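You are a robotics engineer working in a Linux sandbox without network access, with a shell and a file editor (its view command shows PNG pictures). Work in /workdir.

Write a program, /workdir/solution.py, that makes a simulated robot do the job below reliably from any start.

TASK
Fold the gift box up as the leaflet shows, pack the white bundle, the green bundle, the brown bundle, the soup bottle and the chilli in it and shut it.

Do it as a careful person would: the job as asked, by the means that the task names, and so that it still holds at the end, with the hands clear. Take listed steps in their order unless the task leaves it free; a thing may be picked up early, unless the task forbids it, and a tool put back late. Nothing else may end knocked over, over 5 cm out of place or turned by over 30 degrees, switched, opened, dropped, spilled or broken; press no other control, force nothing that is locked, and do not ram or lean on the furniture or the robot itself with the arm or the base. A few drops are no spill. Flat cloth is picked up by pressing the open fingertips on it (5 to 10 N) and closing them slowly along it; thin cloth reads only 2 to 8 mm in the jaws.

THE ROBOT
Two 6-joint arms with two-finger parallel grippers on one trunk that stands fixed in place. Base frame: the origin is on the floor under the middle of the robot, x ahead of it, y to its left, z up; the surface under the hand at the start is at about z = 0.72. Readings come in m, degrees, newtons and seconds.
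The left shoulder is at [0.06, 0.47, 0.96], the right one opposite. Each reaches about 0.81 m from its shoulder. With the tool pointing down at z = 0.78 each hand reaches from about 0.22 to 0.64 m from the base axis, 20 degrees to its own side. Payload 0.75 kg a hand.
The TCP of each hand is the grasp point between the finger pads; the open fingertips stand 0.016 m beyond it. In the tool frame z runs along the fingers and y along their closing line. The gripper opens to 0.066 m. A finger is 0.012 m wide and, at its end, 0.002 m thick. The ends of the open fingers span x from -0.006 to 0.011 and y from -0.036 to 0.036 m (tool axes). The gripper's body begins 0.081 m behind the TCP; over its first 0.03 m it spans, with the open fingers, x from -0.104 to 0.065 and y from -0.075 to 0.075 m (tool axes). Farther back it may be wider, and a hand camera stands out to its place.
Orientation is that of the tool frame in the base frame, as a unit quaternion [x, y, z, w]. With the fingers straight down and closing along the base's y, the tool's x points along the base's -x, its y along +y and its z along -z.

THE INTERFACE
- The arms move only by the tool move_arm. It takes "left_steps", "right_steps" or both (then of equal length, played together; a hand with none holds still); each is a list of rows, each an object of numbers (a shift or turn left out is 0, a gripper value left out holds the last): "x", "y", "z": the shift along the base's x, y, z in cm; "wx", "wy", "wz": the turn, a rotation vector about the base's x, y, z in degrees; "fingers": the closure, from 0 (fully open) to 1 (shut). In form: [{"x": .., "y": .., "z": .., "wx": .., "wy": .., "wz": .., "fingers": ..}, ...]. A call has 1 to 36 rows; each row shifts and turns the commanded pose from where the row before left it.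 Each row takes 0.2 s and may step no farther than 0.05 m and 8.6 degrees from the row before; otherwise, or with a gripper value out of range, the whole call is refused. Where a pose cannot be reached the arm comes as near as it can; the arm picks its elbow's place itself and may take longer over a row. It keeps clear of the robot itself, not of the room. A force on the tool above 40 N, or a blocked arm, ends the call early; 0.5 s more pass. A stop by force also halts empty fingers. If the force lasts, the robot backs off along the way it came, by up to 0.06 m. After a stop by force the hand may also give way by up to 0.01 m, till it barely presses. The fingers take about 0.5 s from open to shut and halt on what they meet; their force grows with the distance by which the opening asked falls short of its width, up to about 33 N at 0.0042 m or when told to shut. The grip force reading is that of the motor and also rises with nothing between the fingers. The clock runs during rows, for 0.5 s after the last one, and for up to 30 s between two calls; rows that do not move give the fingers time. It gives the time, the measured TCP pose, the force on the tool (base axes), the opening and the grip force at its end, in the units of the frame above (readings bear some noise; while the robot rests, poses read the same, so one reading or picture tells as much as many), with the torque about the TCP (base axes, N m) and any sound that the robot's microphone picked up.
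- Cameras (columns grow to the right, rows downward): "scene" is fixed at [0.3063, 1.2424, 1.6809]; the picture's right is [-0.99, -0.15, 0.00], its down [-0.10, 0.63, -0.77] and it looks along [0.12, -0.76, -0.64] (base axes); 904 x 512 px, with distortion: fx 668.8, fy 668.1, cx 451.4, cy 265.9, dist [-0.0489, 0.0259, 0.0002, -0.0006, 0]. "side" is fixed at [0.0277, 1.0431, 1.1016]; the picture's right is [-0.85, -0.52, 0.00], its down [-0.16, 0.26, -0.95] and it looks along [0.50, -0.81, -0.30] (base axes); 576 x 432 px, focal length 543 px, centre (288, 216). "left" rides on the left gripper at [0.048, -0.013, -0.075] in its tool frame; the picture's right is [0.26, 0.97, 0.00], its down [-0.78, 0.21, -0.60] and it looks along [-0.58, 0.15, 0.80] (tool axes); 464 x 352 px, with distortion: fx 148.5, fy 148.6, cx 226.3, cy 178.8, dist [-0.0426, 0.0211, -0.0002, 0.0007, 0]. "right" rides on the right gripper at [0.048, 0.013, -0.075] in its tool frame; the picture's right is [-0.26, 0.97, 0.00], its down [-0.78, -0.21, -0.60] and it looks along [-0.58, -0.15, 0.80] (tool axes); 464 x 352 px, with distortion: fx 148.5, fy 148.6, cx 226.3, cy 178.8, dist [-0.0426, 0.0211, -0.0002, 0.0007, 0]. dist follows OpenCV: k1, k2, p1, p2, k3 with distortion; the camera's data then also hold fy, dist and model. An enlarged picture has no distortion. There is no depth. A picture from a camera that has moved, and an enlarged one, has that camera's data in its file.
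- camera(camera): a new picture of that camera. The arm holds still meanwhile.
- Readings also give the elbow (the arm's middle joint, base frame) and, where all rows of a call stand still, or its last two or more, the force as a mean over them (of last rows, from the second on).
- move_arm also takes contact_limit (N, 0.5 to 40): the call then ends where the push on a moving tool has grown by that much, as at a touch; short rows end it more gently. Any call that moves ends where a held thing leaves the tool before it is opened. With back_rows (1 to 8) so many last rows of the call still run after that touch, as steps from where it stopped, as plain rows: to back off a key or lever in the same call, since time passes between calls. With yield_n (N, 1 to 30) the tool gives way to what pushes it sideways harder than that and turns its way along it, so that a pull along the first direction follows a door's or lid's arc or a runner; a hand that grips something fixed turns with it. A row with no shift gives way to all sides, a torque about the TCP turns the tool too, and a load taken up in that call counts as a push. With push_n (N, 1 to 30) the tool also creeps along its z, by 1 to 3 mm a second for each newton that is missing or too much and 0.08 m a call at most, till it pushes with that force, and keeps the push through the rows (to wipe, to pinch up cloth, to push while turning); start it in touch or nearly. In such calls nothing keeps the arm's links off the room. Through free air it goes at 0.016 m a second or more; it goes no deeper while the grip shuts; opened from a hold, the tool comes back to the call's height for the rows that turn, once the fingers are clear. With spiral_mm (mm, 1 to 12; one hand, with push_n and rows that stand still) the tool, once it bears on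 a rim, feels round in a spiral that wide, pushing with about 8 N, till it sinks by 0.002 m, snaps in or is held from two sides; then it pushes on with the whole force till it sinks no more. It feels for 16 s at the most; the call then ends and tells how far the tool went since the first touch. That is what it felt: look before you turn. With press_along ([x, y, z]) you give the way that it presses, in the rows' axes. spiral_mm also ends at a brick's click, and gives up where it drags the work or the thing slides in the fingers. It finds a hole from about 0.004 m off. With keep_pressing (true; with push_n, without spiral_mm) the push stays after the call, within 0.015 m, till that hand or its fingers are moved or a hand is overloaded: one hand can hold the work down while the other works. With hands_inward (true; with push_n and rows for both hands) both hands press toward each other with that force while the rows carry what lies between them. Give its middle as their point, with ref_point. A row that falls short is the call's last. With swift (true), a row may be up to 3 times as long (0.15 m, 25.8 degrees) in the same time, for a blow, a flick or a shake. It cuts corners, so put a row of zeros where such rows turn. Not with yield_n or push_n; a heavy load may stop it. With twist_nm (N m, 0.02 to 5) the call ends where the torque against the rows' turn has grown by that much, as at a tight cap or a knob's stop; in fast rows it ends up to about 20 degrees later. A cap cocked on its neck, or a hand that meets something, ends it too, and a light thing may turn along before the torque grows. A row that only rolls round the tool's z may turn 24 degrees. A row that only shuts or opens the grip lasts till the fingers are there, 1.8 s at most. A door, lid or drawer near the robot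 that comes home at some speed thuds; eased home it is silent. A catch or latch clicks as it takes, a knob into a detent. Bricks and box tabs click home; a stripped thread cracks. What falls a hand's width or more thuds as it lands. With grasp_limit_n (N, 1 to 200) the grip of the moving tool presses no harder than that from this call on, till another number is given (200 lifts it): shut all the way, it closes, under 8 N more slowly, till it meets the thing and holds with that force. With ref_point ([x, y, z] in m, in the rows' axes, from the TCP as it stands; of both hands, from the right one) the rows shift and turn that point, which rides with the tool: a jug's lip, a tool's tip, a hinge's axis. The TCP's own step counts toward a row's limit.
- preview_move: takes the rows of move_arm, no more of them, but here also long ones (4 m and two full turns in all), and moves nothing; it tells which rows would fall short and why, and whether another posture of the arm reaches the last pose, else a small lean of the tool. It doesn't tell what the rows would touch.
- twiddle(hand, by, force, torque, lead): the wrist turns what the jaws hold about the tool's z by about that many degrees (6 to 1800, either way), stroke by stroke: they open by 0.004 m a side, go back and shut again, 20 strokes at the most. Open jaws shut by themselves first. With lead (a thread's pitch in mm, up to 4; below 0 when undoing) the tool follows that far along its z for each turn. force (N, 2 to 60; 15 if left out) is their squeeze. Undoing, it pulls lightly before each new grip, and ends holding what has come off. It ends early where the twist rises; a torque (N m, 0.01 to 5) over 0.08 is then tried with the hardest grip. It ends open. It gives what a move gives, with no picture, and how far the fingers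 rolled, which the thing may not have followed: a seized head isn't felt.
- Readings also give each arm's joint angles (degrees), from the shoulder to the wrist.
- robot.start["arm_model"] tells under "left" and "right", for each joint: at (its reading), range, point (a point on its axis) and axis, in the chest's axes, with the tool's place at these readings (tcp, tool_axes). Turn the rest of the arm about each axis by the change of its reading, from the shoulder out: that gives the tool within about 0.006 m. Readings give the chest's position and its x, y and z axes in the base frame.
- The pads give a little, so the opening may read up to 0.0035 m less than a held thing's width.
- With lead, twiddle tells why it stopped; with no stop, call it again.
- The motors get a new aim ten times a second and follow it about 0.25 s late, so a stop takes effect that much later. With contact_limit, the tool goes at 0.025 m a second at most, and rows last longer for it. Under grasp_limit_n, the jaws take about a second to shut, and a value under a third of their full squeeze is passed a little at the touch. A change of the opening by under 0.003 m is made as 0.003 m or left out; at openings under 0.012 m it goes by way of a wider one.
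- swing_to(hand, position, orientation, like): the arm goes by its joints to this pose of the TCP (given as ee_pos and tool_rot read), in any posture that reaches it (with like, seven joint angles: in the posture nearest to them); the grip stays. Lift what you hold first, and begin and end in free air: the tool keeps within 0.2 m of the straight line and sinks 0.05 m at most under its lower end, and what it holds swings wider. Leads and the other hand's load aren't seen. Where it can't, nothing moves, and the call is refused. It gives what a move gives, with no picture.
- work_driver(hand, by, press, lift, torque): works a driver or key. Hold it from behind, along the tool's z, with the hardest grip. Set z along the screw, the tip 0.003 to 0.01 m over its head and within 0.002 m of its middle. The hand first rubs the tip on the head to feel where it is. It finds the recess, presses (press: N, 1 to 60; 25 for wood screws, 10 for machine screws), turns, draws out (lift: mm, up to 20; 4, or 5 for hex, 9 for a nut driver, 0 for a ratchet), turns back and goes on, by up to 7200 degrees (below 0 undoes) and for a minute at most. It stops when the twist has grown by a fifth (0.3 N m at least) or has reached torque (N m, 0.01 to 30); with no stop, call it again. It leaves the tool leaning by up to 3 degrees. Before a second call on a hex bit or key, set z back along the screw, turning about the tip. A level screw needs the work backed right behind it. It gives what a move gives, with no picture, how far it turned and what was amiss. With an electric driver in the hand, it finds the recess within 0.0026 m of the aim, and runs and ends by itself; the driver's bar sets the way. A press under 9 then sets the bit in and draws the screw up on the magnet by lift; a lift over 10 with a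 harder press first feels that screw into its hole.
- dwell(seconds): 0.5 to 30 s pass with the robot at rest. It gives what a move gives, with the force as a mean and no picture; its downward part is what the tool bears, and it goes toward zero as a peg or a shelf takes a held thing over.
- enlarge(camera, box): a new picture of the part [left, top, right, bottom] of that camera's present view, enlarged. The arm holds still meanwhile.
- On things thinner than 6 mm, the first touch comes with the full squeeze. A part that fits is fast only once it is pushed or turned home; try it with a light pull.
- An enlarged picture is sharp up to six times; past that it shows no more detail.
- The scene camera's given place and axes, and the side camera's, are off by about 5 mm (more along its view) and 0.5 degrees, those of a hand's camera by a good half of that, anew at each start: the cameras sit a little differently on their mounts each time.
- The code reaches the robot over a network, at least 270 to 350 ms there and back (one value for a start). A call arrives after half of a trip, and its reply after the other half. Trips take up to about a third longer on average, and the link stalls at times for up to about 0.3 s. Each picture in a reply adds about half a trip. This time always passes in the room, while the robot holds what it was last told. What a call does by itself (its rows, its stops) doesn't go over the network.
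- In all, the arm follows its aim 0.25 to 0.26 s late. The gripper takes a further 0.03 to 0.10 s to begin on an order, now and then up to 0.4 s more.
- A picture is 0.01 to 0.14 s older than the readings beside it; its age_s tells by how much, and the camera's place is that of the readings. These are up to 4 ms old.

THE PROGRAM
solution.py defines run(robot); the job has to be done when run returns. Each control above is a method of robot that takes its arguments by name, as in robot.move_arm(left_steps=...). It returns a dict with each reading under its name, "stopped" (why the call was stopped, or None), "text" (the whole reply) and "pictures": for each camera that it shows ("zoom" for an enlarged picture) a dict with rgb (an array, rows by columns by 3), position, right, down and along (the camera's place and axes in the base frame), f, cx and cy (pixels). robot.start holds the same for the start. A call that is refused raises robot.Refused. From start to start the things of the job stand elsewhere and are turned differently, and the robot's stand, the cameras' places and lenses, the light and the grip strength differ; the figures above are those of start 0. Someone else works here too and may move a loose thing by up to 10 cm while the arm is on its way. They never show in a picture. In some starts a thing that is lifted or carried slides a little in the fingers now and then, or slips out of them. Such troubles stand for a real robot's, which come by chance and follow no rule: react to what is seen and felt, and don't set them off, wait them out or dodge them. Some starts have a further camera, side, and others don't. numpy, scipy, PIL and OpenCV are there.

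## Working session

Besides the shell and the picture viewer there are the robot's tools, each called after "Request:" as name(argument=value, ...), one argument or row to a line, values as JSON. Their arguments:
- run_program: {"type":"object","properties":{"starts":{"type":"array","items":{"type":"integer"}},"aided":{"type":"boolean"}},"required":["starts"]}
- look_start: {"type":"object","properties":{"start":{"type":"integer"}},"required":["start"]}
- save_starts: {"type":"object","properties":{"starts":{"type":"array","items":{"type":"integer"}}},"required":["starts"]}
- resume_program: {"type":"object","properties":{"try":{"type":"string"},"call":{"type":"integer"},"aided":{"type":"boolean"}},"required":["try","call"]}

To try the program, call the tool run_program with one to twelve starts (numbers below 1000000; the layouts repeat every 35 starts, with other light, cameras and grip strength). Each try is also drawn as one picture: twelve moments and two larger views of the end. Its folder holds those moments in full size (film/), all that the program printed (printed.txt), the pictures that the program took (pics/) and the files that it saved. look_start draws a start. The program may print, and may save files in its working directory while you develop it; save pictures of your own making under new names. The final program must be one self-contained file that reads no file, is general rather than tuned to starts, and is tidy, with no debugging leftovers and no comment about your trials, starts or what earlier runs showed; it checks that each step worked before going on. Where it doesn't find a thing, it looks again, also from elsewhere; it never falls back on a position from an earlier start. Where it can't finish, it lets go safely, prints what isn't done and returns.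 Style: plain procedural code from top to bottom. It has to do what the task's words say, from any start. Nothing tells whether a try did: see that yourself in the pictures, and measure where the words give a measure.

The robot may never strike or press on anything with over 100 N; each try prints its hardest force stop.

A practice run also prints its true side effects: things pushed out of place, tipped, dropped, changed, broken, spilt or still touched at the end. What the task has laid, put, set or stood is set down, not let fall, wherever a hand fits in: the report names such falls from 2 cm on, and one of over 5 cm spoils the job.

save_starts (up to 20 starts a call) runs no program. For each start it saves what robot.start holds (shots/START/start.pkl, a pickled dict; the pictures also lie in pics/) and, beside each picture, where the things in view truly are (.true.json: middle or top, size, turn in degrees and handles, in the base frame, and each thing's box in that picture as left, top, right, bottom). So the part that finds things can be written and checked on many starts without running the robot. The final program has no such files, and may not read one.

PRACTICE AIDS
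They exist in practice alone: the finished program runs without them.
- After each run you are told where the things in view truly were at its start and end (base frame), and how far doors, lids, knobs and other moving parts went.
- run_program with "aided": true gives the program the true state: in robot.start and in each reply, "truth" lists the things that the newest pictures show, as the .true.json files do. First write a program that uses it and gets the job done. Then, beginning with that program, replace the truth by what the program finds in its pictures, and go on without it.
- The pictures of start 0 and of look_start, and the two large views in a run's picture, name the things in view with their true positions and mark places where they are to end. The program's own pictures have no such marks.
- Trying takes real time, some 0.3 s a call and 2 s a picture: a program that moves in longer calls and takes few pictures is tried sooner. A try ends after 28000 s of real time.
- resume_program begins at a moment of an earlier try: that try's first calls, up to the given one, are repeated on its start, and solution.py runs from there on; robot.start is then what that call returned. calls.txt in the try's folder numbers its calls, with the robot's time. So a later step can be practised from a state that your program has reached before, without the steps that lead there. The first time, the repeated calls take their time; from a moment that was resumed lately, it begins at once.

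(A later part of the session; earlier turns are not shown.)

```bash
cd /workdir/src; cat a_arms.py b_box.py
```

```text
"""Fold the gift box, pack the five things in it and shut it.

Lengths are in mm, angles in degrees and forces in N. The table frame is the base frame with z = 0
on the table. The box frame lies under the middle of the box's floor, with u along the front wall
and v toward the lid. Card springs back, so every crease is first folded well past its final angle.
"""
import itertools
import re

import cv2
import numpy as np
from scipy.optimize import least_squares
from scipy.spatial.transform import Rotation

# What is known so far: the robot, its last reply, each arm, the box and the things to pack.
state = {}


class Trouble(Exception):
    """A step did not work."""


def require(condition, complaint):
    if not condition:
        raise Trouble(complaint)


# ---------------------------------------------------------------------------------------- geometry

UP = np.array([0.0, 0.0, 1.0])
DOWN = np.diag([-1.0, 1.0, -1.0])


def rx(angle):
    c, s = np.cos(np.radians(angle)), np.sin(np.radians(angle))
    return np.array([[1, 0, 0], [0, c, -s], [0, s, c]])


def ry(angle):
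    c, s = np.cos(np.radians(angle)), np.sin(np.radians(angle))
    return np.array([[c, 0, s], [0, 1, 0], [-s, 0, c]])


def rz(angle):
    c, s = np.cos(np.radians(angle)), np.sin(np.radians(angle))
    return np.array([[c, -s, 0], [s, c, 0], [0, 0, 1]])


def matrix(turn):
    return Rotation.from_rotvec(np.radians(turn)).as_matrix()


def turn_of(R):
    return Rotation.from_matrix(R).as_rotvec(degrees=True)


def length(vector):
    return np.linalg.norm(vector, axis=-1)


def pointing(heading, lean_u=0, lean_v=0):
    """Fingers down and closing along v, then turned by heading, the wrist leaning toward u and v."""
    return matrix([-lean_v, lean_u, 0]) @ rz(heading) @ DOWN


def box_frame():
    box = state["box"]
    return rz(box["yaw"]), np.array([box["x"], box["y"], 0])


def in_box_frame(point):
    axes, origin = box_frame()
    return (point - origin) @ axes


# -------------------------------------------------------------------------------------------- arms

HANDS = {"left": -1, "right": 1}
TABLE_HEIGHT = 720
UPPER_ARM, FOREARM, HAND, ELBOW_KINK = 305.85, 300.0, 199.7, 11.227
LIMITS = np.array([[-175, 175], [-104, 70], [2, 178], [-175, 175], [-105, 126], [-175, 175]])
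STIFFNESS = np.array([43, 265, 227, 78, 37, 10.4]) * 1000  # N mm per radian
TIP = np.array([3.0, 0.0, 16.0])  # the point between the fingertips, from the TCP
OPEN = 66
FULL_GRIP = 200
# Corners of the gripper's body and of its cameras, from the tip, in tool axes.
HULL = np.array([(x, side * y, z) for side in (-1, 1) for x, y, z in (
    (22, 75, -97), (-22, 75, -97), (22, 75, -130), (-22, 75, -130),
    (65, 22, -91), (-104, 25, -97), (-120, 25, -130))])


def shoulder(hand):
    return np.array([60.0, -470.0 * HANDS[hand], 960.0 - TABLE_HEIGHT])


def forward(hand, q):
    """The TCP's place, the tool's axes and the Jacobian at the joint angles q."""
    s = HANDS[hand]
    R1 = rz(s * q[0])
    R3 = R1 @ ry(q[1] + q[2] - 90)
    R4 = R3 @ rx(s * q[3])
    R = R4 @ ry(q[4]) @ rx(s * q[5]) @ ry(90)
    base = shoulder(hand)
    elbow = base + R1 @ ry(q[1] + ELBOW_KINK) @ UP * UPPER_ARM
    wrist = elbow + R3[:, 0] * FOREARM
    p = wrist + R[:, 2] * HAND
    axes = np.array([s * UP, R1[:, 1], R1[:, 1], s * R3[:, 0], R4[:, 1], s * R[:, 2]])
    pivots = np.array([base, base, elbow, wrist, wrist, wrist])
    return p, R, np.r_[np.cross(axes, p - pivots).T, axes.T]


def inverse(hand, p, R):
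    """The joint angles for a pose of the TCP, or None if it is too far."""
    s = HANDS[hand]
    wrist = p - HAND * R[:, 2] - shoulder(hand)
    c = (wrist @ wrist - UPPER_ARM ** 2 - FOREARM ** 2) / (2 * UPPER_ARM * FOREARM)
    if abs(c) > 1:
        return None
    inward = np.arctan2(FOREARM * np.sqrt(1 - c * c), UPPER_ARM + FOREARM * c)
    q1 = np.degrees(np.arctan2(wrist[1], wrist[0]))
    q2 = np.degrees(np.arctan2(length(wrist[:2]), wrist[2]) - inward) - ELBOW_KINK
    q3 = np.degrees(np.arccos(c)) + ELBOW_KINK
    M = (rz(q1) @ ry(q2 + q3 - 90)).T @ R @ ry(-90)
    q4, q5, q6 = np.degrees([np.arctan2(M[1, 0], -M[2, 0]), np.arccos(np.clip(M[0, 0], -1, 1)),
                             np.arctan2(M[0, 1], M[0, 2])])
    return np.array([s * q1, q2, q3, s * q4, q5, s * q6])


def levers(hand, q):
    """The level distances (m) from each joint's axis to the TCP and to the wrist."""
    _, R, J = forward(hand, q)
    return J[2] / 1000, (J[2] - HAND * np.cross(J[3:].T, R[:, 2])[:, 2]) / 1000


def misreading(hand, q, errors):
    """How far the joints truly lie from their readings: fixed offsets, and flex under the weight."""
    tool, wrist = levers(hand, q)
    return errors[:6] + np.r_[0, errors[6:10] * [wrist[1], wrist[2], tool[3], tool[4]], 0]


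def lead(hand, q, load):
    """How far the command must lead each joint to bear the weight and a load, and its friction."""
    tool, wrist = levers(hand, q)
    _, R, J = forward(hand, q)
    torque = J.T @ np.r_[load[:3], load[3:] + np.cross(R @ TIP, load[:3])]
    sag = [0, 2.7 * wrist[1], 2.37 * wrist[2] - 0.56 * tool[2], 2.9 * tool[3], 4.5 * tool[4], 0]
    give = np.degrees(torque / STIFFNESS)
    friction = [0.34, max(0.15, abs(1.55 * wrist[1] + 0.5 * give[1])), 0.19 + abs(0.87 * wrist[2] + 0.45 * give[2]),
                0.16, 0.09, 0.32]
    return sag + give, np.array(friction)


def joints(hand):
    """The joint readings, refined with the TCP's finer reading."""
    reply = state["reply"]
    q = np.delete(reply[hand + "_joint angles"], 2).astype(float)
    p, _, J = forward(hand, q)
    miss = np.array(reply[hand + "_ee_pos"]) * 1000 - TABLE_HEIGHT * UP - p
    q[:3] += np.degrees(np.linalg.lstsq(J[:3, :3], miss, rcond=0.05)[0])
    return q


def opening(hand):
    return state["reply"][hand + "_gripper_width"] * 1000


def tip_pose(hand, q):
    """Where the tip truly is when the joints read q."""
    p, R, _ = forward(hand, q + misreading(hand, q, state[hand]["errors"]))
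    return p + R @ TIP, R


def finger(hand, y=0):
    """The point y along the closing line from the tip, in the box frame."""
    p, R = tip_pose(hand, joints(hand))
    return in_box_frame(p + R[:, 1] * y)


def solve(hand, p, R):
    """The readings at which the tip truly has this pose, or None."""
    q = inverse(hand, p - R @ TIP, R)
    if q is None:
        return None
    errors = state[hand]["errors"]
    q = q - misreading(hand, q - misreading(hand, q, errors), errors)
    within = (q > LIMITS[:, 0] + 1.5).all() and (q < LIMITS[:, 1] - 1.5).all()
    return q if within and q[2] > 20 and q[4] > 7 else None


def solve_nearly(hand, p, R):
    """The same, but with the wrist leaning a little toward the shoulder where that is needed."""
    axis = np.cross(UP, shoulder(hand) - p)
    answers = (solve(hand, p, matrix(lean * axis / length(axis)) @ R) for lean in range(7))
    return next((q for q in answers if q is not None), None)


def over(point, R, width=None, y=0, push=(0, 0, 0)):
    """An aim in the table frame for the point y along the closing line, pushing there with a force."""
    arm = R[:, 1] * y
    return dict(p=point - arm, R=R, width=width, load=np.r_[push, np.cross(arm, push)])


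def at(point, R, width=None, y=0, push=(0, 0, 0)):
    """The same in the box frame."""
    axes, origin = box_frame()
    return over(origin + axes @ point, axes @ R, width, y, axes @ push)


def send(hand, rows, **options):
    state["reply"] = state["robot"].move_arm(**{hand + "_steps": rows}, **options)
    state["clicks"] += state["reply"]["text"].count("click")
    return state["reply"]


def wait(seconds):
    state["reply"] = state["robot"].dwell(seconds=seconds)
    state["clicks"] += state["reply"]["text"].count("click")


def start_afresh(hand):
    """Take the arm as it stands, as the robot does after a stop."""
    q = joints(hand)
    load = np.zeros(6)
    state[hand].update(goal=q, command=q + 0.6 * lead(hand, q, load)[0], load=load, moves=0)


def play(hand, path, free):
    """Drive through a path of (joints, load, width). A move through free air also learns its miss."""
    arm = state[hand]
    last = joints(hand) if free and not arm["load"].any() else arm["goal"]
    ahead, friction = lead(hand, last, arm["load"])
    side = np.clip((arm["command"] - last - ahead) / friction, -1, 1)
    p, R, _ = forward(hand, arm["command"])
    path = [(last, arm["load"], arm["width"])] + path
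    rows, reached = [], []
    for i, (q, load, width) in enumerate(path):
        ahead, friction = lead(hand, q, load)
        side = np.clip(side + (path[max(i, 1)][0] - path[max(i, 1) - 1][0]) / 0.02, -1, 1)
        command = np.clip(q + ahead + side * friction, LIMITS[:, 0] + 0.5, LIMITS[:, 1] - 0.5)
        next_p, next_R, _ = forward(hand, command)
        step = np.r_[(next_p - p) / 10, turn_of(next_R @ R.T)]
        parts = int(max(length(step[:3]) / 4.9, length(step[3:]) / 8.5)) + 1
        row = dict(zip(("x", "y", "z", "wx", "wy", "wz"), map(float, step / parts)))
        if width != arm["width"]:
            row["fingers"] = float(np.clip(1 - width / OPEN, 0, 1))
        rows += [row] * parts
        reached += [i] * parts
        p, R = next_p, next_R
        arm.update(command=command, goal=q, load=load, width=width)
    for first in range(0, len(rows), 36):
        reply = send(hand, rows[first:first + 36])
        if reply["stopped"] or "out of reach" in reply["text"]:
            start_afresh(hand)
            if free and not reply["stopped"] and length(forward(hand, arm["goal"])[0] - p) < 25:
                return
            require("left the tool" in reply["text"], f"the {hand} arm was stopped on its way")
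            row = re.search(r"in row (\d+)", reply["text"])
            done = min(first + (int(row.group(1)) if row else 36), len(rows) - 1)
            arm["width"] = None
            return play(hand, path[reached[done]:], free)
    if free and not arm["load"].any():
        arm["command"] = command + (joints(hand) - q) * (0.35 if arm["moves"] > 1 else 0.8)
        arm["moves"] += 1


def straight_path(hand, q, load, width, aims, step, turn):
    """The path from the joints q through the aims, in steps of at most step and turn, or None."""
    p, R = tip_pose(hand, q)
    path = []
    for aim in aims:
        shift, spin, more = aim["p"] - p, turn_of(aim["R"] @ R.T), aim["load"] - load
        wider = 0 if aim["width"] is None else aim["width"] - width
        count = int(np.ceil(max(1, length(shift) / step, length(spin) / turn, length(more[:3]) / 10)))
        for t in np.arange(1, count + 1) / count:
            before, q = q, solve_nearly(hand, p + shift * t, matrix(spin * t) @ R)
            if q is None or np.abs(q - before).max() > 90:
                return None
            path.append((q, load + more * t, width + wider * t))
        p, R, load, width = aim["p"], aim["R"], aim["load"], width + wider
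    return path


def move(hand, *aims, step=30, turn=6, free=True):
    arm = state[hand]
    path = straight_path(hand, arm["goal"], arm["load"], arm["width"], aims, step, turn)
    require(path, f"the {hand} arm cannot reach where it has to go")
    play(hand, path, free)


def work(hand, *aims, step=30, turn=6):
    """A move in touch with something."""
    move(hand, *aims, step=step, turn=turn, free=False)


def swing(hand, aim):
    """Go through free air by the joints."""
    arm = state[hand]
    q = solve_nearly(hand, aim["p"], aim["R"])
    require(q is not None, f"the {hand} arm cannot reach where it has to go")
    way = q - arm["goal"]
    count = int(max(np.abs(way) @ [1.6, 1.6, 1.2, 0.5, 0.5, 0.5], np.abs(way).max()) / 7) + 1
    width = arm["width"] if aim["width"] is None else aim["width"]
    play(hand, [(arm["goal"] + way * (i + 1) / count, np.zeros(6), width) for i in range(count)], True)


def grip(hand, width, force=FULL_GRIP):
    send(hand, [{"fingers": float(np.clip(1 - width / OPEN, 0, 1))}], grasp_limit_n=force)
    state[hand]["width"] = width


def press(hand, force, y=0):
    """Press down where the hand stands."""
    state[hand]["goal"] = joints(hand)
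    R = box_frame()[0].T @ tip_pose(hand, joints(hand))[1]
    work(hand, at(finger(hand, y) - UP, R, y=y, push=-force * UP))


def rise(hand, height, width=None):
    """Stop pushing and go straight up."""
    p, R = tip_pose(hand, state[hand]["goal"])
    move(hand, over(p, R), over([p[0], p[1], max(height, p[2])], R, width))


def rest(hand):
    swing(hand, over((360, 30 - 330 * HANDS[hand], 170), pointing(45 * HANDS[hand])))


# ----------------------------------------------------------------------------------- the box's card

HALF_CARD = 1.5
POSE = ("x", "y", "yaw")


def cut_panels():
    """Each panel of the flat blank: its parent, a point and the axis of its crease, its outline."""
    def whole(half):
        return half + [(-u, v) for u, v in half[::-1]]

    def quarter(points, s, t=1):
        return [(s * u, t * v) for u, v in points][::s * t]

    panels = {
        "floor": (None, (0, 0), (1, 0), whole([(101.5, -81.5), (101.5, 81.5)])),
        "front": ("floor", (0, -81.5), (-1, 0), whole([(104, -134.7), (104, -88), (101.5, -81.5)])),
        "top": ("front", (0, -134.7), (-1, 0), whole([(99.3, -141.5), (99.3, -134.7)])),
        "inner": ("top", (0, -141.5), (-1, 0), whole([(38.5, -193.3), (40, -196.3), (72, -196.3),
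                                                      (73.5, -193.3), (96.3, -193.3), (99.3, -141.5)])),
        "back": ("floor", (0, 81.5), (1, 0), whole([(101.6, 81.5), (101.6, 134.7)])),
        "lid": ("back", (0, 134.7), (1, 0), whole([(97, 134.7), (97, 287.8)])),
        "flap": ("lid", (0, 287.8), (1, 0), whole([(92.5, 287.8), (80.7, 333)])),
    }
    side = [(101.5, -78.2), (155, -78.2), (155, 78.2), (101.5, 78.2)]
    ear = [(105.3, 78.2), (153.2, 78.2), (153.2, 119), (143, 138.7), (105.3, 138.7)]
    wing = [(97, 141), (106, 142.5), (114, 147.5), (123, 157), (133, 171.5), (142.5, 190),
            (142.5, 264), (97, 282.5)]
    for end, s in (("far", 1), ("near", -1)):
        panels[end + " side"] = ("floor", (s * 101.5, 0), (0, -s), quarter(side, s))
        panels[end + " back ear"] = (end + " side", (s * 102, 78.2), (1, 0), quarter(ear, s))
        panels[end + " front ear"] = (end + " side", (s * 102, -78.2), (-1, 0), quarter(ear, s, -1))
        panels[end + " wing"] = ("lid", (s * 97, 0), (0, -s), quarter(wing, s))
    return {name: dict(parent=parent, hinge=np.r_[hinge, 0.0], axis=np.r_[axis, 0.0], outline=np.array(outline))
            for name, (parent, hinge, axis, outline) in panels.items()}


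def mark_rims(panels):
    """Points every 5 mm round each panel: the panel's number, the point and the way out of it."""
    rims = []
    for number, panel in enumerate(panels.values()):
        for a, b in zip(panel["outline"], np.roll(panel["outline"], -1, 0)):
            count = int(length(b - a) / 5)
            du, dv = (b - a) / length(b - a)
            rims += [(number, *(a + (b - a) * (i + 0.5) / count), 0, dv, -du, 0) for i in range(count)]
< truncated lines 373-386 >
...* box.get(name, 0))
        frames[name] = (R @ fold, shift + R @ (panel["hinge"] - fold @ panel["hinge"]))
    return frames


def rims(box):
    """The rim points in the table frame, with their ways outward and their panels' normals."""
    R, shift = (np.array(part)[RIM_PANEL] for part in zip(*panel_frames(box).values()))
    return np.einsum("nij,nj->ni", R, RIM_POINT) + shift, np.einsum("nij,nj->ni", R, RIM_OUTWARD), R[:, :, 2]


# ----------------------------------------------------------------------------------------- pictures

def note_mount(hand, picture):
    """Where the hand's camera is said to sit on the tool."""
    p, R, _ = forward(hand, joints(hand))
    place = np.array(picture["position"]) * 1000 - TABLE_HEIGHT * UP
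    state[hand]["mount"] = R.T @ (place - p), R.T @ np.c_[picture["right"], picture["down"], picture["along"]]


def placed(view, errors):
    """The view with its camera where it truly was, given the errors of the arm and the mount."""
    hand, q = view["hand"], view["joints"]
    p, R, _ = forward(hand, q + misreading(hand, q, errors))
    offset, axes = state[hand]["mount"]
    return dict(view, place=p + R @ (offset + errors[10:13]), axes=R @ matrix(errors[13:16]) @ axes)


def take_view(hand):
    wait(0.5)
    picture = state["robot"].camera(camera=hand)["pictures"][hand]
    if "mount" not in state[hand]:
        note_mount(hand, picture)
    view = dict(hand=hand, joints=joints(hand), rgb=np.asarray(picture["rgb"]),
                focus=np.array([picture["f"], picture.get("fy", picture["f"])]),
                centre=np.array([picture["cx"], picture["cy"]]), dist=picture.get("dist", np.zeros(5)))
    return placed(view, state[hand]["errors"])


def project(view, points):
    """The pixels of points in the table frame; what is far out of sight lands outside the picture."""
    rays = (points - view["place"]) @ view["axes"]
    depth = np.maximum(rays[..., 2], length(rays[..., :2]) / 2.4)
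    x, y = rays[..., 0] / depth, rays[..., 1] / depth
    k1, k2, p1, p2, k3 = view["dist"]
    r = x * x + y * y
    gain = 1 + r * (k1 + r * (k2 + r * k3))
    bent = [x * gain + 2 * p1 * x * y + p2 * (r + 2 * x * x), y * gain + p1 * (r + 2 * y * y) + 2 * p2 * x * y]
    return np.stack(bent, -1) * view["focus"] + view["centre"]


def sample(image, pixels):
    pixels = np.asarray(pixels, np.float32) - 0.5
    return cv2.remap(image, pixels[..., 0], pixels[..., 1], cv2.INTER_LINEAR)


def yellowness(view):
    """Card is yellower than the table, which may be glaring white. Also gives where it is light enough to tell."""
    rgb = cv2.GaussianBlur(view["rgb"].astype(np.float32), (0, 0), 0.7)
    light = rgb.mean(2)
    usable = cv2.medianBlur(light, 5) > 0.4 * np.percentile(light, 85)
    yellow = np.log((rgb[..., 0] + 0.5 * rgb[..., 1] + 10) / (1.5 * rgb[..., 2] + 10))
    yellow -= 0.15 * np.clip((rgb[..., 2] - 232) / 20, 0, 1)
    return yellow, cv2.erode(usable.astype(np.float32), np.ones((3, 3)))


def cover(box, shape, to_pixels):
    """The pixels that the card covers."""
    mask = np.zeros(shape, np.uint8)
    pixels = np.round((to_pixels(rims(box)[0]) - 0.5) * 16).astype(np.int32)
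    for number in range(len(PANELS)):
        cv2.fillPoly(mask, [pixels[RIM_PANEL == number]], 1, shift=4)
    return cv2.morphologyEx(mask, cv2.MORPH_CLOSE, np.ones((3, 3))).astype(np.float32)


def fit_outline(model, spread, reaches):
    """Fit the card's outline to a picture. model(x) gives the view and the box for the unknowns x.

    spread is how far each unknown may be off and reaches how many pixels each round searches.
    Gives x, its information matrix, how many points met an edge and their share of those in sight.
    Loose panels, whose angles are only guessed, don't count toward that share.
    """
    x = np.zeros(len(spread))
    prior = np.diag(1 / np.array(spread, float) ** 2)
    yellow, usable = yellowness(model(x)[0])
    for reach in reaches:
        view, box = model(x)
        points, outward, normal = rims(box)
        middle = project(view, points)
        along = project(view, points + 0.1 * np.cross(normal, outward)) - middle
        across = np.c_[along[:, 1], -along[:, 0]] / (length(along)[:, None] + 1e-9)
        across *= np.sign(((project(view, points + 0.1 * outward) - middle) * across).sum(1))[:, None]
        face = np.sign(((project(view, points + 0.1 * normal) - middle) * across).sum(1))[:, None]

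        def edge(x):
            view, box = model(x)
            points, _, normal = rims(box)
            return project(view, points + HALF_CARD * face * normal)

        def lines(offsets):
            return pixels[:, None] + np.array(offsets)[:, None] * across[:, None]

        pixels = edge(x)
        covered = cover(box, yellow.shape, lambda points: project(view, points))
        in_sight = (sample(covered, lines([2, 4])).max(1) < 0.5) & (sample(usable, lines([-2, 2])).min(1) > 0.99)
        offsets = np.arange(-reach, reach + 0.1, 0.5)
        inner, outer = lines(offsets - 1.5), lines(offsets + 1.5)
        clear = in_sight[:, None] & (np.minimum(sample(usable, inner), sample(usable, outer)) > 0.99)
        strength = (np.clip(sample(yellow, inner) - sample(yellow, outer) - 0.04, 0, 0.2) * clear / 0.1) ** 2
        J = np.stack([((edge(x + 0.01 * e) - pixels) * across).sum(1) / 0.01 for e in np.eye(len(x))], 1)
        dx = np.zeros(len(x))
        for blur in np.geomspace(0.6 * reach, max(1.2, reach / 6), 12):
            pull = strength * np.exp(-0.5 * ((offsets - (J @ dx)[:, None]) / blur) ** 2)
            total = pull.sum(1)
            weight = total / (total + 0.5) / max(1, blur / 3) ** 2
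            information = J.T @ (J * weight[:, None]) + prior
            dx = np.linalg.solve(information, J.T @ (weight * (pull @ offsets) / (total + 1e-9)) - prior @ x)
        x = x + dx
    met, firm = total > 0.2, np.array([name not in state["loose"] for name in PANELS])[RIM_PANEL]
    return x, information, met.sum(), (met & firm).sum() / max(1, (in_sight & firm).sum())


def table_grid(low, high, step, height=0):
    """Points over the table; x goes along the columns and y along the rows."""
    x, y = np.meshgrid(np.arange(low[0], high[0], step), np.arange(low[1], high[1], step))
    return np.stack([x, y, np.full(x.shape, height)], -1).astype(float)


def search_box(view, box):
    """The place and turn at which the box's outline matches the view best, anywhere within reach."""
    step, half = 4, 110
    grid = table_grid((100, -400), (750, 800), step)
    pixels = project(view, grid)
    yellow, usable = (sample(image, pixels) for image in yellowness(view))
    usable = (usable > 0.99).astype(np.float32)
    around = cv2.GaussianBlur(yellow * usable, (0, 0), 3) / (cv2.GaussianBlur(usable, (0, 0), 3) + 1e-6)
    contrast = np.clip(yellow - around, -0.03, 0.03) * usable

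    def cast_on_table(points):
        rays = points - view["place"]
        spots = view["place"] - rays * view["place"][2] / np.minimum(rays[:, 2:], -1)
        return (spots[:, :2] - [box["x"], box["y"]]) / step + half + 0.5

    found = []
    for yaw in range(-60, 61, 2):
        shape = cover(dict(box, yaw=yaw), (2 * half + 1,) * 2, cast_on_table)
        match = cv2.filter2D(contrast, -1, shape - cv2.GaussianBlur(shape, (0, 0), 3), borderType=cv2.BORDER_CONSTANT)
        found.append((match.max(), yaw, *grid[np.unravel_index(match.argmax(), match.shape)][:2]))
    _, yaw, x, y = max(found)
    return dict(box, x=x, y=y, yaw=yaw)


def fit_box(view, box, reaches):
    """The box's pose and the angles of its folded panels as the view shows them, or None."""
    names = [name for name in box if name in PANELS and name not in state["fixed"]]
    spread = dict(x=10, y=10, yaw=3, **{name: 5 for name in names})

    def model(x):
        return view, dict(box, **{name: box[name] + change for name, change in zip(spread, x)})

    x, _, count, share = fit_outline(model, list(spread.values()), reaches)
    return model(x)[1] if count > 30 and share > 0.75 else None


def find_box(view):
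    return fit_box(view, search_box(view, state["box"]), (8, 5, 3))


def see_box(hand, reaches=(12, 5, 3)):
    """Measure the box from where the hand is, else from higher up. Gives the view from where it is."""
    view = take_view(hand)
    box = fit_box(view, state["box"], reaches) or find_box(view)
    if box is None:
        p, R = tip_pose(hand, state[hand]["goal"])
        rise(hand, 150)
        for spot in ((420, 0), (380, 100), (350, -50)):
            swing(hand, over((spot[0], spot[1] - 110 * HANDS[hand], 280), pointing(0)))
            box = find_box(take_view(hand))
            if box:
                break
        require(box, "the box can't be seen")
        swing(hand, over((p[0], p[1], max(p[2], 150)), R))
    state["box"] = box
    return view


def hover(hand, point, R, width=None, y=0):
    """Go to a point above the box and look, until the box is found to have stayed where it was."""
    for _ in range(4):
        aim = at(point, R, width, y)
        swing(hand, aim)
        see_box(hand)
        if length(at(point, R, width, y)["p"] - aim["p"]) < 8:
            return
    raise Trouble("the box does not stay in one place")


# -------------------------------------------------------------------------------------- calibration

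# How far the errors of an arm may go: joint offsets, flex, the camera's shift and the camera's turn.
ERROR_SPREAD = np.array([1, 1, 1, 3, 3, 4, 2, 2, 4, 4, 3, 3, 3, 0.3, 0.3, 0.3])

# Where the hands look from (x, y, z, heading, leans): first from high up, then as they will work.
FAR_STANDS = {
    "left": [(340, 250, 260, 0, 0, 0), (400, 180, 200, -90, 0, 15), (340, 330, 180, -140, 0, -10),
             (400, 300, 160, -30, -20, 0), (330, 200, 170, 20, 15, 20), (400, 230, 200, 80, -10, -15)],
    "right": [(330, 0, 250, 0, 0, -25), (400, -10, 200, -35, -15, -30), (320, 40, 150, 30, 10, -30),
              (400, 40, 220, 90, -10, -35), (330, 30, 260, 130, 0, -25), (330, 30, 150, 165, 0, -10)],
}
NEAR_STANDS = {
    "left": [(490, 180, 120, -150, 0, 0), (490, 130, 90, -90, 0, 0), (300, 80, 110, -90, 0, 0),
             (350, 150, 120, -45, 20, -15), (400, 230, 110, 0, 0, 0), (400, 200, 110, 0, 0, 40),
             (400, 0, 100, 0, 0, 30), (450, 60, 140, 0, -25, 0), (330, -50, 120, 80, -20, 12),
             (380, 30, 110, 90, 0, 28), (300, 120, 120, 90, 0, 10), (470, 130, 120, 90, 0, 10)],
    "right": [(330, -20, 110, 150, 0, 0), (400, -40, 130, 90, 0, -10), (460, -80, 110, 90, 0, 0),
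              (310, -50, 140, 45, 20, 0), (450, 0, 130, 20, -25, -10), (400, 20, 150, 0, 0, -25),
              (440, -90, 100, 0, 0, -40), (380, -90, 110, 0, 0, 0), (330, -80, 130, -40, 0, 15),
              (300, -60, 110, -90, 0, 0), (410, 0, 110, -90, 0, -30), (400, -40, 140, -80, -20, 0)],
}


def sight_blank(view):
    """Measure the hand camera's pose against the flat blank, or None if it can't be made out."""
    fits = []
    for box in (state["box"], search_box(view, state["box"])):
        def model(x):
            return dict(view, place=view["place"] + x[:3], axes=matrix(x[3:]) @ view["axes"]), box

        x, information, count, share = fit_outline(model, [15] * 3 + [4] * 3, (16, 8, 4, 3))
        if count > 50 and share > 0.6:
            scatter = 0.5 * np.linalg.inv(information) + np.diag([0.4] * 3 + [0.12] * 3) ** 2
            weight = np.linalg.cholesky(np.linalg.inv(scatter)).T
            fits.append(dict(model(x)[0], rgb=None, box=box, weight=weight, count=count))
    return max(fits, key=lambda fit: fit["count"], default=None)


def misfit(sight, errors, pose):
    """How far a sight is from what the arm's errors and the blank's pose (x, y, yaw) make of it."""
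    box, view = sight["box"], placed(sight, errors)
    turn = rz(box["yaw"] - pose[2])
    place = turn @ (view["place"] - [pose[0], pose[1], 0]) + [box["x"], box["y"], 0]
    return np.r_[sight["place"] - place, turn_of(sight["axes"] @ (turn @ view["axes"]).T)]


def fingertip_pixels(view, errors):
    """Where the front corners of the open fingertips should show in the hand's own picture."""
    offset, axes = state[view["hand"]]["mount"]
    mounted = dict(view, place=offset + errors[10:13], axes=matrix(errors[13:16]) @ axes)
    return project(mounted, np.array([(9.3, -OPEN / 2, 14.7), (9.3, OPEN / 2, 14.7)]))


def find_fingertips(views):
    """Where those corners do show: the fingers are what stays dark in all the views."""
    grey = np.percentile([view["rgb"].mean(2) for view in views], 80, axis=0).astype(np.float32)
    corners = []
    for inward, pixel in zip((1, -1), fingertip_pixels(views[0], np.zeros(16))):
        around = table_grid(pixel - 20, pixel + 20, 0.25)[..., :2]
        patch = sample(grey, around)
        dark = around[patch < (patch.min() + np.percentile(patch, 80)) / 2]
        corners.append(dark[(dark @ [inward, -1]).argmax()])
    return dict(views[0], rgb=None, corners=np.array(corners))


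def solve_errors(rounds):
    """Fit both arms' errors to rounds of sights, the blank lying still in each. Gives the misfit."""
    def unpack(z):
        return dict(zip(HANDS, z[:32].reshape(2, 16) * ERROR_SPREAD)), z[32:].reshape(-1, 3)

    def residuals(z):
        errors, poses = unpack(z)
        tips = [fingertip_pixels(state[hand]["tips"], errors[hand]) - state[hand]["tips"]["corners"] for hand in HANDS]
        seen = [sight["weight"] @ misfit(sight, errors[sight["hand"]], pose)
                for sights, pose in zip(rounds, poses) for sight in sights]
        return np.r_[z[:32], np.ravel(tips) / 0.7, np.ravel(seen)]

    guess = [state[hand]["errors"] / ERROR_SPREAD for hand in HANDS]
    guess += [[sights[-1]["box"][key] for key in POSE] for sights in rounds]
    result = least_squares(residuals, np.concatenate(guess), max_nfev=4)
    result = least_squares(residuals, result.x, loss="soft_l1", f_scale=2, max_nfev=8, ftol=1e-3)
    errors, poses = unpack(result.x)
    for hand in HANDS:
        state[hand]["errors"] = errors[hand]
    state["box"] = dict(zip(POSE, poses[-1]))
    return np.percentile(np.abs(result.fun[-6 * len(rounds[-1]):]), 90)


def calibrate(stands):
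    """Look at the flat blank from many poses and learn the arms' errors."""
    for _ in range(3):
        sights = []
        for hand in HANDS:
            views = []
            for stand in stands[hand]:
                swing(hand, over(stand[:3], pointing(*stand[3:]), OPEN))
                views.append(take_view(hand))
            rest(hand)
            sights += filter(None, map(sight_blank, views))
            state[hand]["tips"] = find_fingertips(views)
        enough = all(sum(sight["hand"] == hand for sight in sights) >= len(stands[hand]) / 2 for hand in HANDS)
        if enough and solve_errors(state["rounds"] + [sights]) < 3:
            state["rounds"].append(sights)
            return
    raise Trouble("the flat box can't be made out")
```

```bash
cd /workdir/src; cat c_find.py d_carry.py
```

```text
# --------------------------------------------------------------------------------------- the things

def strip(first, last, inner, outer):
    """Points (as complex numbers) from first to last along a thing and from inner to outer on both sides."""
    along = first + (last - first) * (np.arange(61) + 0.5) / 61
    across = inner + (outer - inner) * (np.arange(61) * 0.382 % 1)
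    return np.r_[along + 1j * across, along - 1j * across]


def arc(first, last, inner, outer):
    """Points between two angles and two radii."""
    return (inner + (outer - inner) * (np.arange(122) * 0.382 % 1)) * 1j ** (np.linspace(first, last, 122) / 90)


def bundle(band, noodles, edge, v):
    looks = [(band, strip(-20, 20, 0, 12), 0.45), (band, strip(-20, 20, 12, 20), -1),
             (band, strip(20, 35, 0, 12), -0.5), (band, strip(-35, -20, 0, 12), -0.5),
             (noodles, strip(20, 85, 0, 12), 0.45), (noodles, strip(-85, -20, 0, 12), 0.45),
             (edge, strip(-85, 85, 0, 12), 0), (edge, strip(-85, 85, 12, 17), -1)]
    return dict(size=(170, 24), height=16, slot=(0, v), looks=looks)


# Each thing, in the order of packing: its length and width, the height at which it is seen, its place
# in the box, and its looks: a tone, points on it, and the least share of that tone (if below 0, the most).
THINGS = {
    "white bundle": bundle("red", "pale", "cream", -42),
    "green bundle": bundle("dark green", "green", "green", -13),
    "brown bundle": bundle("blue", "brown", "brown", 16),
    "soup bottle": dict(size=(94, 32), height=22, slot=(28, 51), looks=[
        ("red", strip(30, 47, 0, 9), 0.2), ("red", strip(30, 47, 9, 18), -0.3), ("dark", strip(16, 28, 0, 15), 0.25),
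        ("dark", strip(-45, 16, 12, 16), 0.3), ("pale", strip(-40, 14, 0, 12), 0.55),
        ("dark", strip(-47, -41, 0, 15), 0.15), ("dark", strip(-45, 28, 17, 22), -1)]),
    "chilli": dict(size=(36, 36), height=26, slot=(-53, 51), looks=[
        ("red", arc(0, 360, 14.5, 18), 0.14), ("pale", arc(0, 360, 7, 14), 0.65), ("red", arc(0, 360, 19, 24), -0.2),
        *[("pink", arc(first, first + 120, 14.5, 18), 0.17) for first in range(0, 360, 90)]]),
}
SURVEY_STANDS = [(480, -300, 210, -90, 0, -30), (520, -180, 210, -45, 21, -21), (360, -120, 210, -90, 0, -30),
                 (480, -480, 210, 0, 30, 0), (440, 0, 210, -90, 0, -30), (520, -300, 210, 45, 11, 11),
                 (380, -300, 190, 0, 25, 0), (520, -480, 210, 45, 21, 21), (440, -60, 170, 45, 0, 0)]
# What the open fingers leave of the right camera's picture, in focal lengths; the left one is its mirror.
PAST_THE_FINGERS = np.array([(-1.7, -1.3), (1.7, -1.3), (1.7, -0.37), (0.3, -0.35), (0.3, -0.2), (0.95, 1.2),
                             (-0.48, 1.2), (-0.27, -0.16), (-0.38, -0.2), (-0.92, 0.22), (-1.7, 0.39)])


def tones(view):
    """How much each pixel has of each tone, from 0 to 1."""
    def ramp(value, none, full):
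        return np.clip((value - none) / (full - none), 0, 1).astype(np.float32)

    logs = np.log(cv2.GaussianBlur(view["rgb"].astype(np.float32), (0, 0), 0.5) + 10)
    table = cover(state["box"], logs.shape[:2], lambda points: project(view, points)) < 0.5
    table[len(table) // 2:] = False
    r, g, b = np.moveaxis(logs - np.percentile(logs[table], 70, axis=0), 2, 0)
    green, pale = ramp(np.minimum(g - r, g - b), 0.06, 0.16), ramp(b, -0.85, -0.5)
    clear = np.zeros(r.shape, np.float32)
    corners = PAST_THE_FINGERS * [HANDS[view["hand"]], 1] * view["focus"] + view["centre"]
    return {"red": ramp(r - g, 0.35, 0.75), "pink": ramp(r - g, 0.1, 0.45), "blue": ramp(b - g, 0.12, 0.35),
            "green": green, "dark green": green * ramp(r - b, 0.25, 0.05), "dark": ramp(r, -0.4, -1),
            "brown": ramp(r - b, 0.12, 0.3) * ramp(r - g, 0, 0.1) * ramp(b, -0.5, -0.8), "pale": pale,
            "cream": pale * ramp(r - b + 0.3 * r, -0.2, 0.2), "clear": cv2.fillPoly(clear, [corners.astype(np.int32)], 1)}


def match_thing(view, name, lifted=0):
    """The pose (x, y, yaw) at which the thing's looks match the view best, and each look's margin."""
    thing, low, step = THINGS[name], (190, -680), 1.5
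    long, wide = thing["size"]
    grid = table_grid(low, (800, 400), step, thing["height"] + lifted)
    pixels = project(view, grid)
    flat = {tone: sample(image, pixels) for tone, image in tones(view).items()}
    flat["clear"] *= length(grid - view["place"]) < 1.8 * (view["place"][2] - grid[..., 2])

    def share_of(image, points, poses):
        spots = poses[:, :1] + 1j * poses[:, 1:2] + points * 1j ** (poses[:, 2:] / 90)
        return sample(image * flat["clear"], (np.stack([spots.real, spots.imag], -1) - low) / step + 0.5).mean(1)

    def margins(poses, every=1):
        for tone, points, bound in thing["looks"]:
            share = share_of(flat[tone], points[::every], poses) / (share_of(1, points[::every], poses) + 0.01)
            yield (share if bound >= 0 else -share) - bound

    def best_of(poses, every=1):
        return poses[[sum(margin + 4 * np.minimum(margin, 0) for margin in margins(poses, every)).argmax()]]

    tone, points, _ = thing["looks"][0]
    blobs = cv2.GaussianBlur(flat[tone] * flat["clear"], (0, 0), 9)[::3, ::3]
    seeds = grid[::3, ::3].reshape(-1, 3)[np.argsort(cv2.GaussianBlur(blobs, (0, 0), 8) - blobs, axis=None)[:800]]
    pose = best_of(np.concatenate([seeds * [1, 1, 0] - points.mean().real * rz(yaw)[:, 0] + yaw * UP
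                                   for yaw in range(0, 360, 10 if long > wide else 360)]), 7)
    for reach in (4, 3, 2, 2, 1, 1, 0.5):
        pose = best_of(pose + np.array(list(itertools.product((0, -reach, reach), repeat=3))) * [1, 1, long > wide])
    in_sight = share_of(1, strip(-long / 2, long / 2, 0, wide / 2), pose)
    return pose[0], np.concatenate([*margins(pose), 2 * (in_sight - 0.85)])


def survey(names, first=0):
    """Find the things from high up, looking from further places while one of them is in doubt."""
    best = dict.fromkeys(names, -np.inf)
    for stand in np.roll(SURVEY_STANDS, -first, 0):
        doubtful = [name for name in names if best[name] < 0.04]
        if doubtful:
            swing("right", over(stand[:3], pointing(*stand[3:]), OPEN))
            view = take_view("right")
        for name in doubtful:
            pose, margins = match_thing(view, name)
            if margins.min() > best[name]:
                best[name], state["things"][name] = margins.min(), pose
    for name in names:
        require(best[name] > -0.12, f"the {name} can't be found")


GRASP_HEIGHT = 9
CARRY_HEIGHT = 85
LOOK_HEIGHT = 110


def tool_for(heading, pitch, roll=0):
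    """The tool across a thing that lies along heading, tipped along it by pitch and aside by roll."""
    return rz(heading) @ rx(roll) @ DOWN @ ry(pitch)


def lookout(spot, R):
    """The aim from which the hand's camera has a good view of a spot on the table."""
    return over(np.r_[spot[:2] + 0.45 * LOOK_HEIGHT * R[:2, 2] / R[2, 2], LOOK_HEIGHT], R, OPEN)


def strain(hand, spot, R):
    """How awkward it is to bring the tip down at a spot on the table; infinite if it can't be done."""
    points = np.array([(*spot, GRASP_HEIGHT), (*spot, LOOK_HEIGHT), lookout(spot, R)["p"]])
    angles = [solve(hand, point, R) for point in points]
    x, y, z = (HULL @ R.T + points[0]).T
    meets_robot = ((x < 195) & (z < 150)).any()
    if meets_robot or z.min() < 26 or any(q is None or q[4] < 15 or abs(q[5]) > 160 for q in angles):
        return np.inf
    if np.ptp(angles, axis=0)[3] > 70:
        return np.inf
    low = angles[0]
    near_leaflet = np.maximum(0, np.minimum(x - 560 - 0.4 * z, y + 100)).max()
    return near_leaflet / 3 + 4 * max(0, low[1] - 62) + max(0, 25 - low[4]) + abs(low[5]) / 30


def grasps(hand, name):
    """The ways (heading, pitch, roll) in which the hand can take the thing, the easiest first."""
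    x, y, yaw = state["things"][name]
    long, wide = THINGS[name]["size"]
    headings = (yaw, yaw + 180) if long > wide else range(0, 360, 30)
    rolls = (0, -8, 8, -16, 16) if long > wide else (0,)
    ways = itertools.product(headings, (0, -10, 10, -20, 20, -30, -38, -43), rolls)
    costs = {way: strain(hand, (x, y), tool_for(*way)) + abs(way[1]) + 3 * abs(way[2]) for way in ways}
    return sorted((way for way in costs if costs[way] < np.inf), key=costs.get)


def spine(name, pose):
    """Points along the middle of a thing that lies at (x, y, yaw)."""
    long, wide = THINGS[name]["size"]
    return np.array(pose[:2]) + np.outer(np.linspace(-0.5, 0.5, 9), rz(pose[2])[:2, 0]) * (long - wide)


def in_the_way(name, pose, margin=0):
    """Whether the thing lies where the blank or a low hand passes during the folding."""
    x, y = spine(name, pose).T
    return ((x < 590 + margin) & (y > -250 - margin) | (abs(x - 445) < 50 + margin) & (y > -375 - margin)).any()


def free_places(hand, name):
    """Places with room for the thing: out of the way for the right hand, in its reach for the left."""
    if hand == "right":
        places = itertools.product(range(-550, -250, 15), range(310, 550, 15), (0, 90, 45, -45))
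    else:
        places = itertools.product(range(-90, 0, 15), range(300, 470, 20), (0, -45, -90, 45))
    others = [spine(other, pose) for other, pose in state["things"].items() if other != name]
    others = np.concatenate(others + [rims(state["box"])[0][::3, :2]])
    for y, x, yaw in places:
        points = spine(name, (x, y, yaw))
        if hand == "right" and in_the_way(name, (x, y, yaw), 10) or points[:, 0].min() < 280:
            continue
        if length(points[:, None] - others).min() > 58:
            yield x, y, yaw


def slot(name):
    """The thing's place in the box. The round jar is set down with the fingers closing along u."""
    axes, origin = box_frame()
    long, wide = THINGS[name]["size"]
    x, y, _ = origin + axes @ [*THINGS[name]["slot"], 0]
    return x, y, state["box"]["yaw"] + (0 if long > wide else 90)


def level_route(start, end, pitch):
    """Aims that carry a thing level from one pose (x, y, heading) to another."""
    return [over((x, y, CARRY_HEIGHT), tool_for(heading, pitch)) for x, y, heading in np.linspace(start, end, 4)]


def plan_carry(hand, name, places):
    """A grasp of the thing and the first of the places (x, y, heading) it can be set down at, or None."""
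    x, y, _ = state["things"][name]
    places = list(places)
    for heading, pitch, roll in grasps(hand, name)[:12]:
        q = solve(hand, np.array([x, y, CARRY_HEIGHT]), tool_for(heading, pitch, roll))
        for *spot, yaw in places:
            turn = (yaw - heading + 90) % 180 - 90
            for goal in (heading + turn, heading + turn - np.copysign(180, turn)):
                if strain(hand, spot, tool_for(goal, pitch)) < 25:
                    route = level_route((x, y, heading), (*spot, goal), pitch)[2 if roll else 1:]
                    if straight_path(hand, q, np.zeros(6), 0, route, 40, 10):
                        return (heading, pitch, roll), (*spot, goal), route
    return None


def look_at_thing(hand, name, R):
    """Measure the thing from just above it. Tells whether it lies about where it was thought to."""
    make_room(hand)
    swing(hand, lookout(state["things"][name], R))
    pose, margins = match_thing(take_view(hand), name)
    moved = length(pose[:2] - state["things"][name][:2]) > 15
    if margins.min() < (0 if moved else -0.1):
        rise(hand, 150)
        make_room("right")
        state["searches"] += 1
        survey([name], state["searches"])
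        return False
    state["things"][name] = pose
    return not moved


def drag_nearer(name):
    """Hook the shut fingers over a thing that lies too far off to be taken, and pull it toward a shoulder."""
    ways = {hand: np.r_[state["things"][name][:2] - shoulder(hand)[:2], 0] for hand in HANDS}
    hand = min(HANDS, key=lambda hand: length(ways[hand]))
    out = ways[hand] / length(ways[hand])
    heading, pitch = np.degrees(np.arctan2(out[1], out[0])), -np.interp(length(ways[hand]), [510, 680], [0, 44])
    R = tool_for(heading, pitch)
    if look_at_thing(hand, name, R):
        points = [np.r_[state["things"][name][:2], 8] + past * out for past in range(25, 0, -2)]
        beyond = next((point for point in points if solve(hand, point + 2 * out, R) is not None), points[-1])
        move(hand, over(beyond + 60 * UP, R, 0), over(beyond + 30 * UP, R))
        work(hand, over(beyond, R, push=-UP), step=4)
        work(hand, over(beyond - 90 * out, tool_for(heading, 0.6 * pitch), push=-UP - out), step=8)
        press(hand, 0)
        rise(hand, LOOK_HEIGHT)
        state["things"][name] -= 80 * out


def take(hand, name, R, gap):
    """Close the fingers on the thing and lift it. Tells whether it is in the hand."""
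    x, y, _ = state["things"][name]
    wide = THINGS[name]["size"][1]
    height = max(GRASP_HEIGHT, 2 + (wide / 2 + gap) * abs(R[2, 1]))
    swing(hand, over((x, y, LOOK_HEIGHT), R, wide + 2 * gap))
    move(hand, over((x, y, 42), R))
    move(hand, over((x, y, height), R), step=10)
    grip(hand, 0, 12)
    if abs(opening(hand) - wide) > 7:
        grip(hand, opening(hand) + 2 * gap)
        rise(hand, LOOK_HEIGHT)
        return False
    rise(hand, CARRY_HEIGHT)
    return opening(hand) > 10


def set_down(hand, place, pitch, floor):
    x, y, heading = place
    R = tool_for(heading, pitch)
    move(hand, over((x, y, CARRY_HEIGHT), R), over((x, y, 45), R))
    if opening(hand) > 10:
        move(hand, over((x, y, floor + GRASP_HEIGHT), R), step=10)
        grip(hand, opening(hand) + 7)
    rise(hand, LOOK_HEIGHT)


def make_room(hand):
    """Rest the other arm, so that this one has the middle of the table."""
    other = "left" if hand == "right" else "right"
    if abs(tip_pose(other, state[other]["goal"])[0][1]) < 280:
        rest(other)


def is_packed(name, slack):
    x, y, yaw = state["things"][name]
    long, wide = THINGS[name]["size"]
    u, v = (in_box_frame(np.array([x, y, 0]))[:2] - THINGS[name]["slot"]) / slack
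    askew = abs((yaw - state["box"]["yaw"] + 90) % 180 - 90)
    return abs(u) < 6 and -14 < v < 7 and (long == wide or askew < 7 * slack)


def aim_into_box(name, heading):
    """Look at the box and at how the thing sits in the fingers. Gives the hand's place (x, y, heading)."""
    view = see_box("right", (5, 3))
    x, y, yaw = slot(name)
    pose, margins = match_thing(view, name, CARRY_HEIGHT - GRASP_HEIGHT)
    slid, aside, _ = (pose - tip_pose("right", view["joints"])[0]) @ rz(heading)
    if margins[0] > 0 and abs(aside) < 8 and 5 < abs(slid) < THINGS[name]["size"][0] / 2:
        x, y = (x, y) - slid * rz(heading)[:2, 0]
    return x, y, heading + (yaw - heading + 90) % 180 - 90


def bring(name, pack):
    """Put the thing into the box, or else out of the way within easy reach of the right hand."""
    for tries in range(12):
        if pack and tries and is_packed(name, 1 + tries / 12):
            return
        hand, plan = "right", plan_carry("right", name, [slot(name)]) if pack else None
        into_box = plan is not None
        for helper in ("right", "left"):
            if plan is None:
                hand, plan = helper, plan_carry(helper, name, free_places(helper, name))
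        if plan is None:
            drag_nearer(name)
            continue
        (heading, pitch, roll), place, route = plan
        yaw = state["things"][name][2]
        if not look_at_thing(hand, name, tool_for(heading, pitch, roll)):
            continue
        x, y, new_yaw = state["things"][name]
        turned = (new_yaw - yaw + 90) % 180 - 90
        R = tool_for(heading + turned, pitch, roll)
        cramped = pack and np.abs(in_box_frame(np.array([x, y, 0]))).max() < 85
        if abs(turned) > 8 or strain(hand, (x, y), R) == np.inf or not take(hand, name, R, 5 if cramped else 10):
            continue
        try:
            move(hand, *route, turn=8)
            if into_box:
                place = aim_into_box(name, place[2])
            set_down(hand, place, pitch, 2 * HALF_CARD if into_box else 0)
        except Trouble:
            rise(hand, CARRY_HEIGHT)
            swing(hand, over((x, y, CARRY_HEIGHT), R))
            set_down(hand, (x, y, heading + turned), pitch, 0)
            raise
        state["things"][name] = np.array(slot(name) if into_box else place, float)
        arrived = look_at_thing(hand, name, tool_for(place[2], pitch))
        if into_box:
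            see_box(hand)
        if arrived and not pack and hand == "right":
            return
    raise Trouble(f"the {name} can't be brought to its place")


def clear_table():
    """Move the things away from where the box is folded, the nearest to the right arm first."""
    for _ in range(4):
        make_room("right")
        survey(THINGS)
        distance = {name: length(pose[:2] - shoulder("right")[:2]) for name, pose in state["things"].items()}
        names = [name for name, pose in state["things"].items() if in_the_way(name, pose) or distance[name] > 575]
        for name in sorted(names, key=distance.get):
            bring(name, pack=False)
        if not names:
            return rest("right")
    raise Trouble("the table can't be cleared")
```

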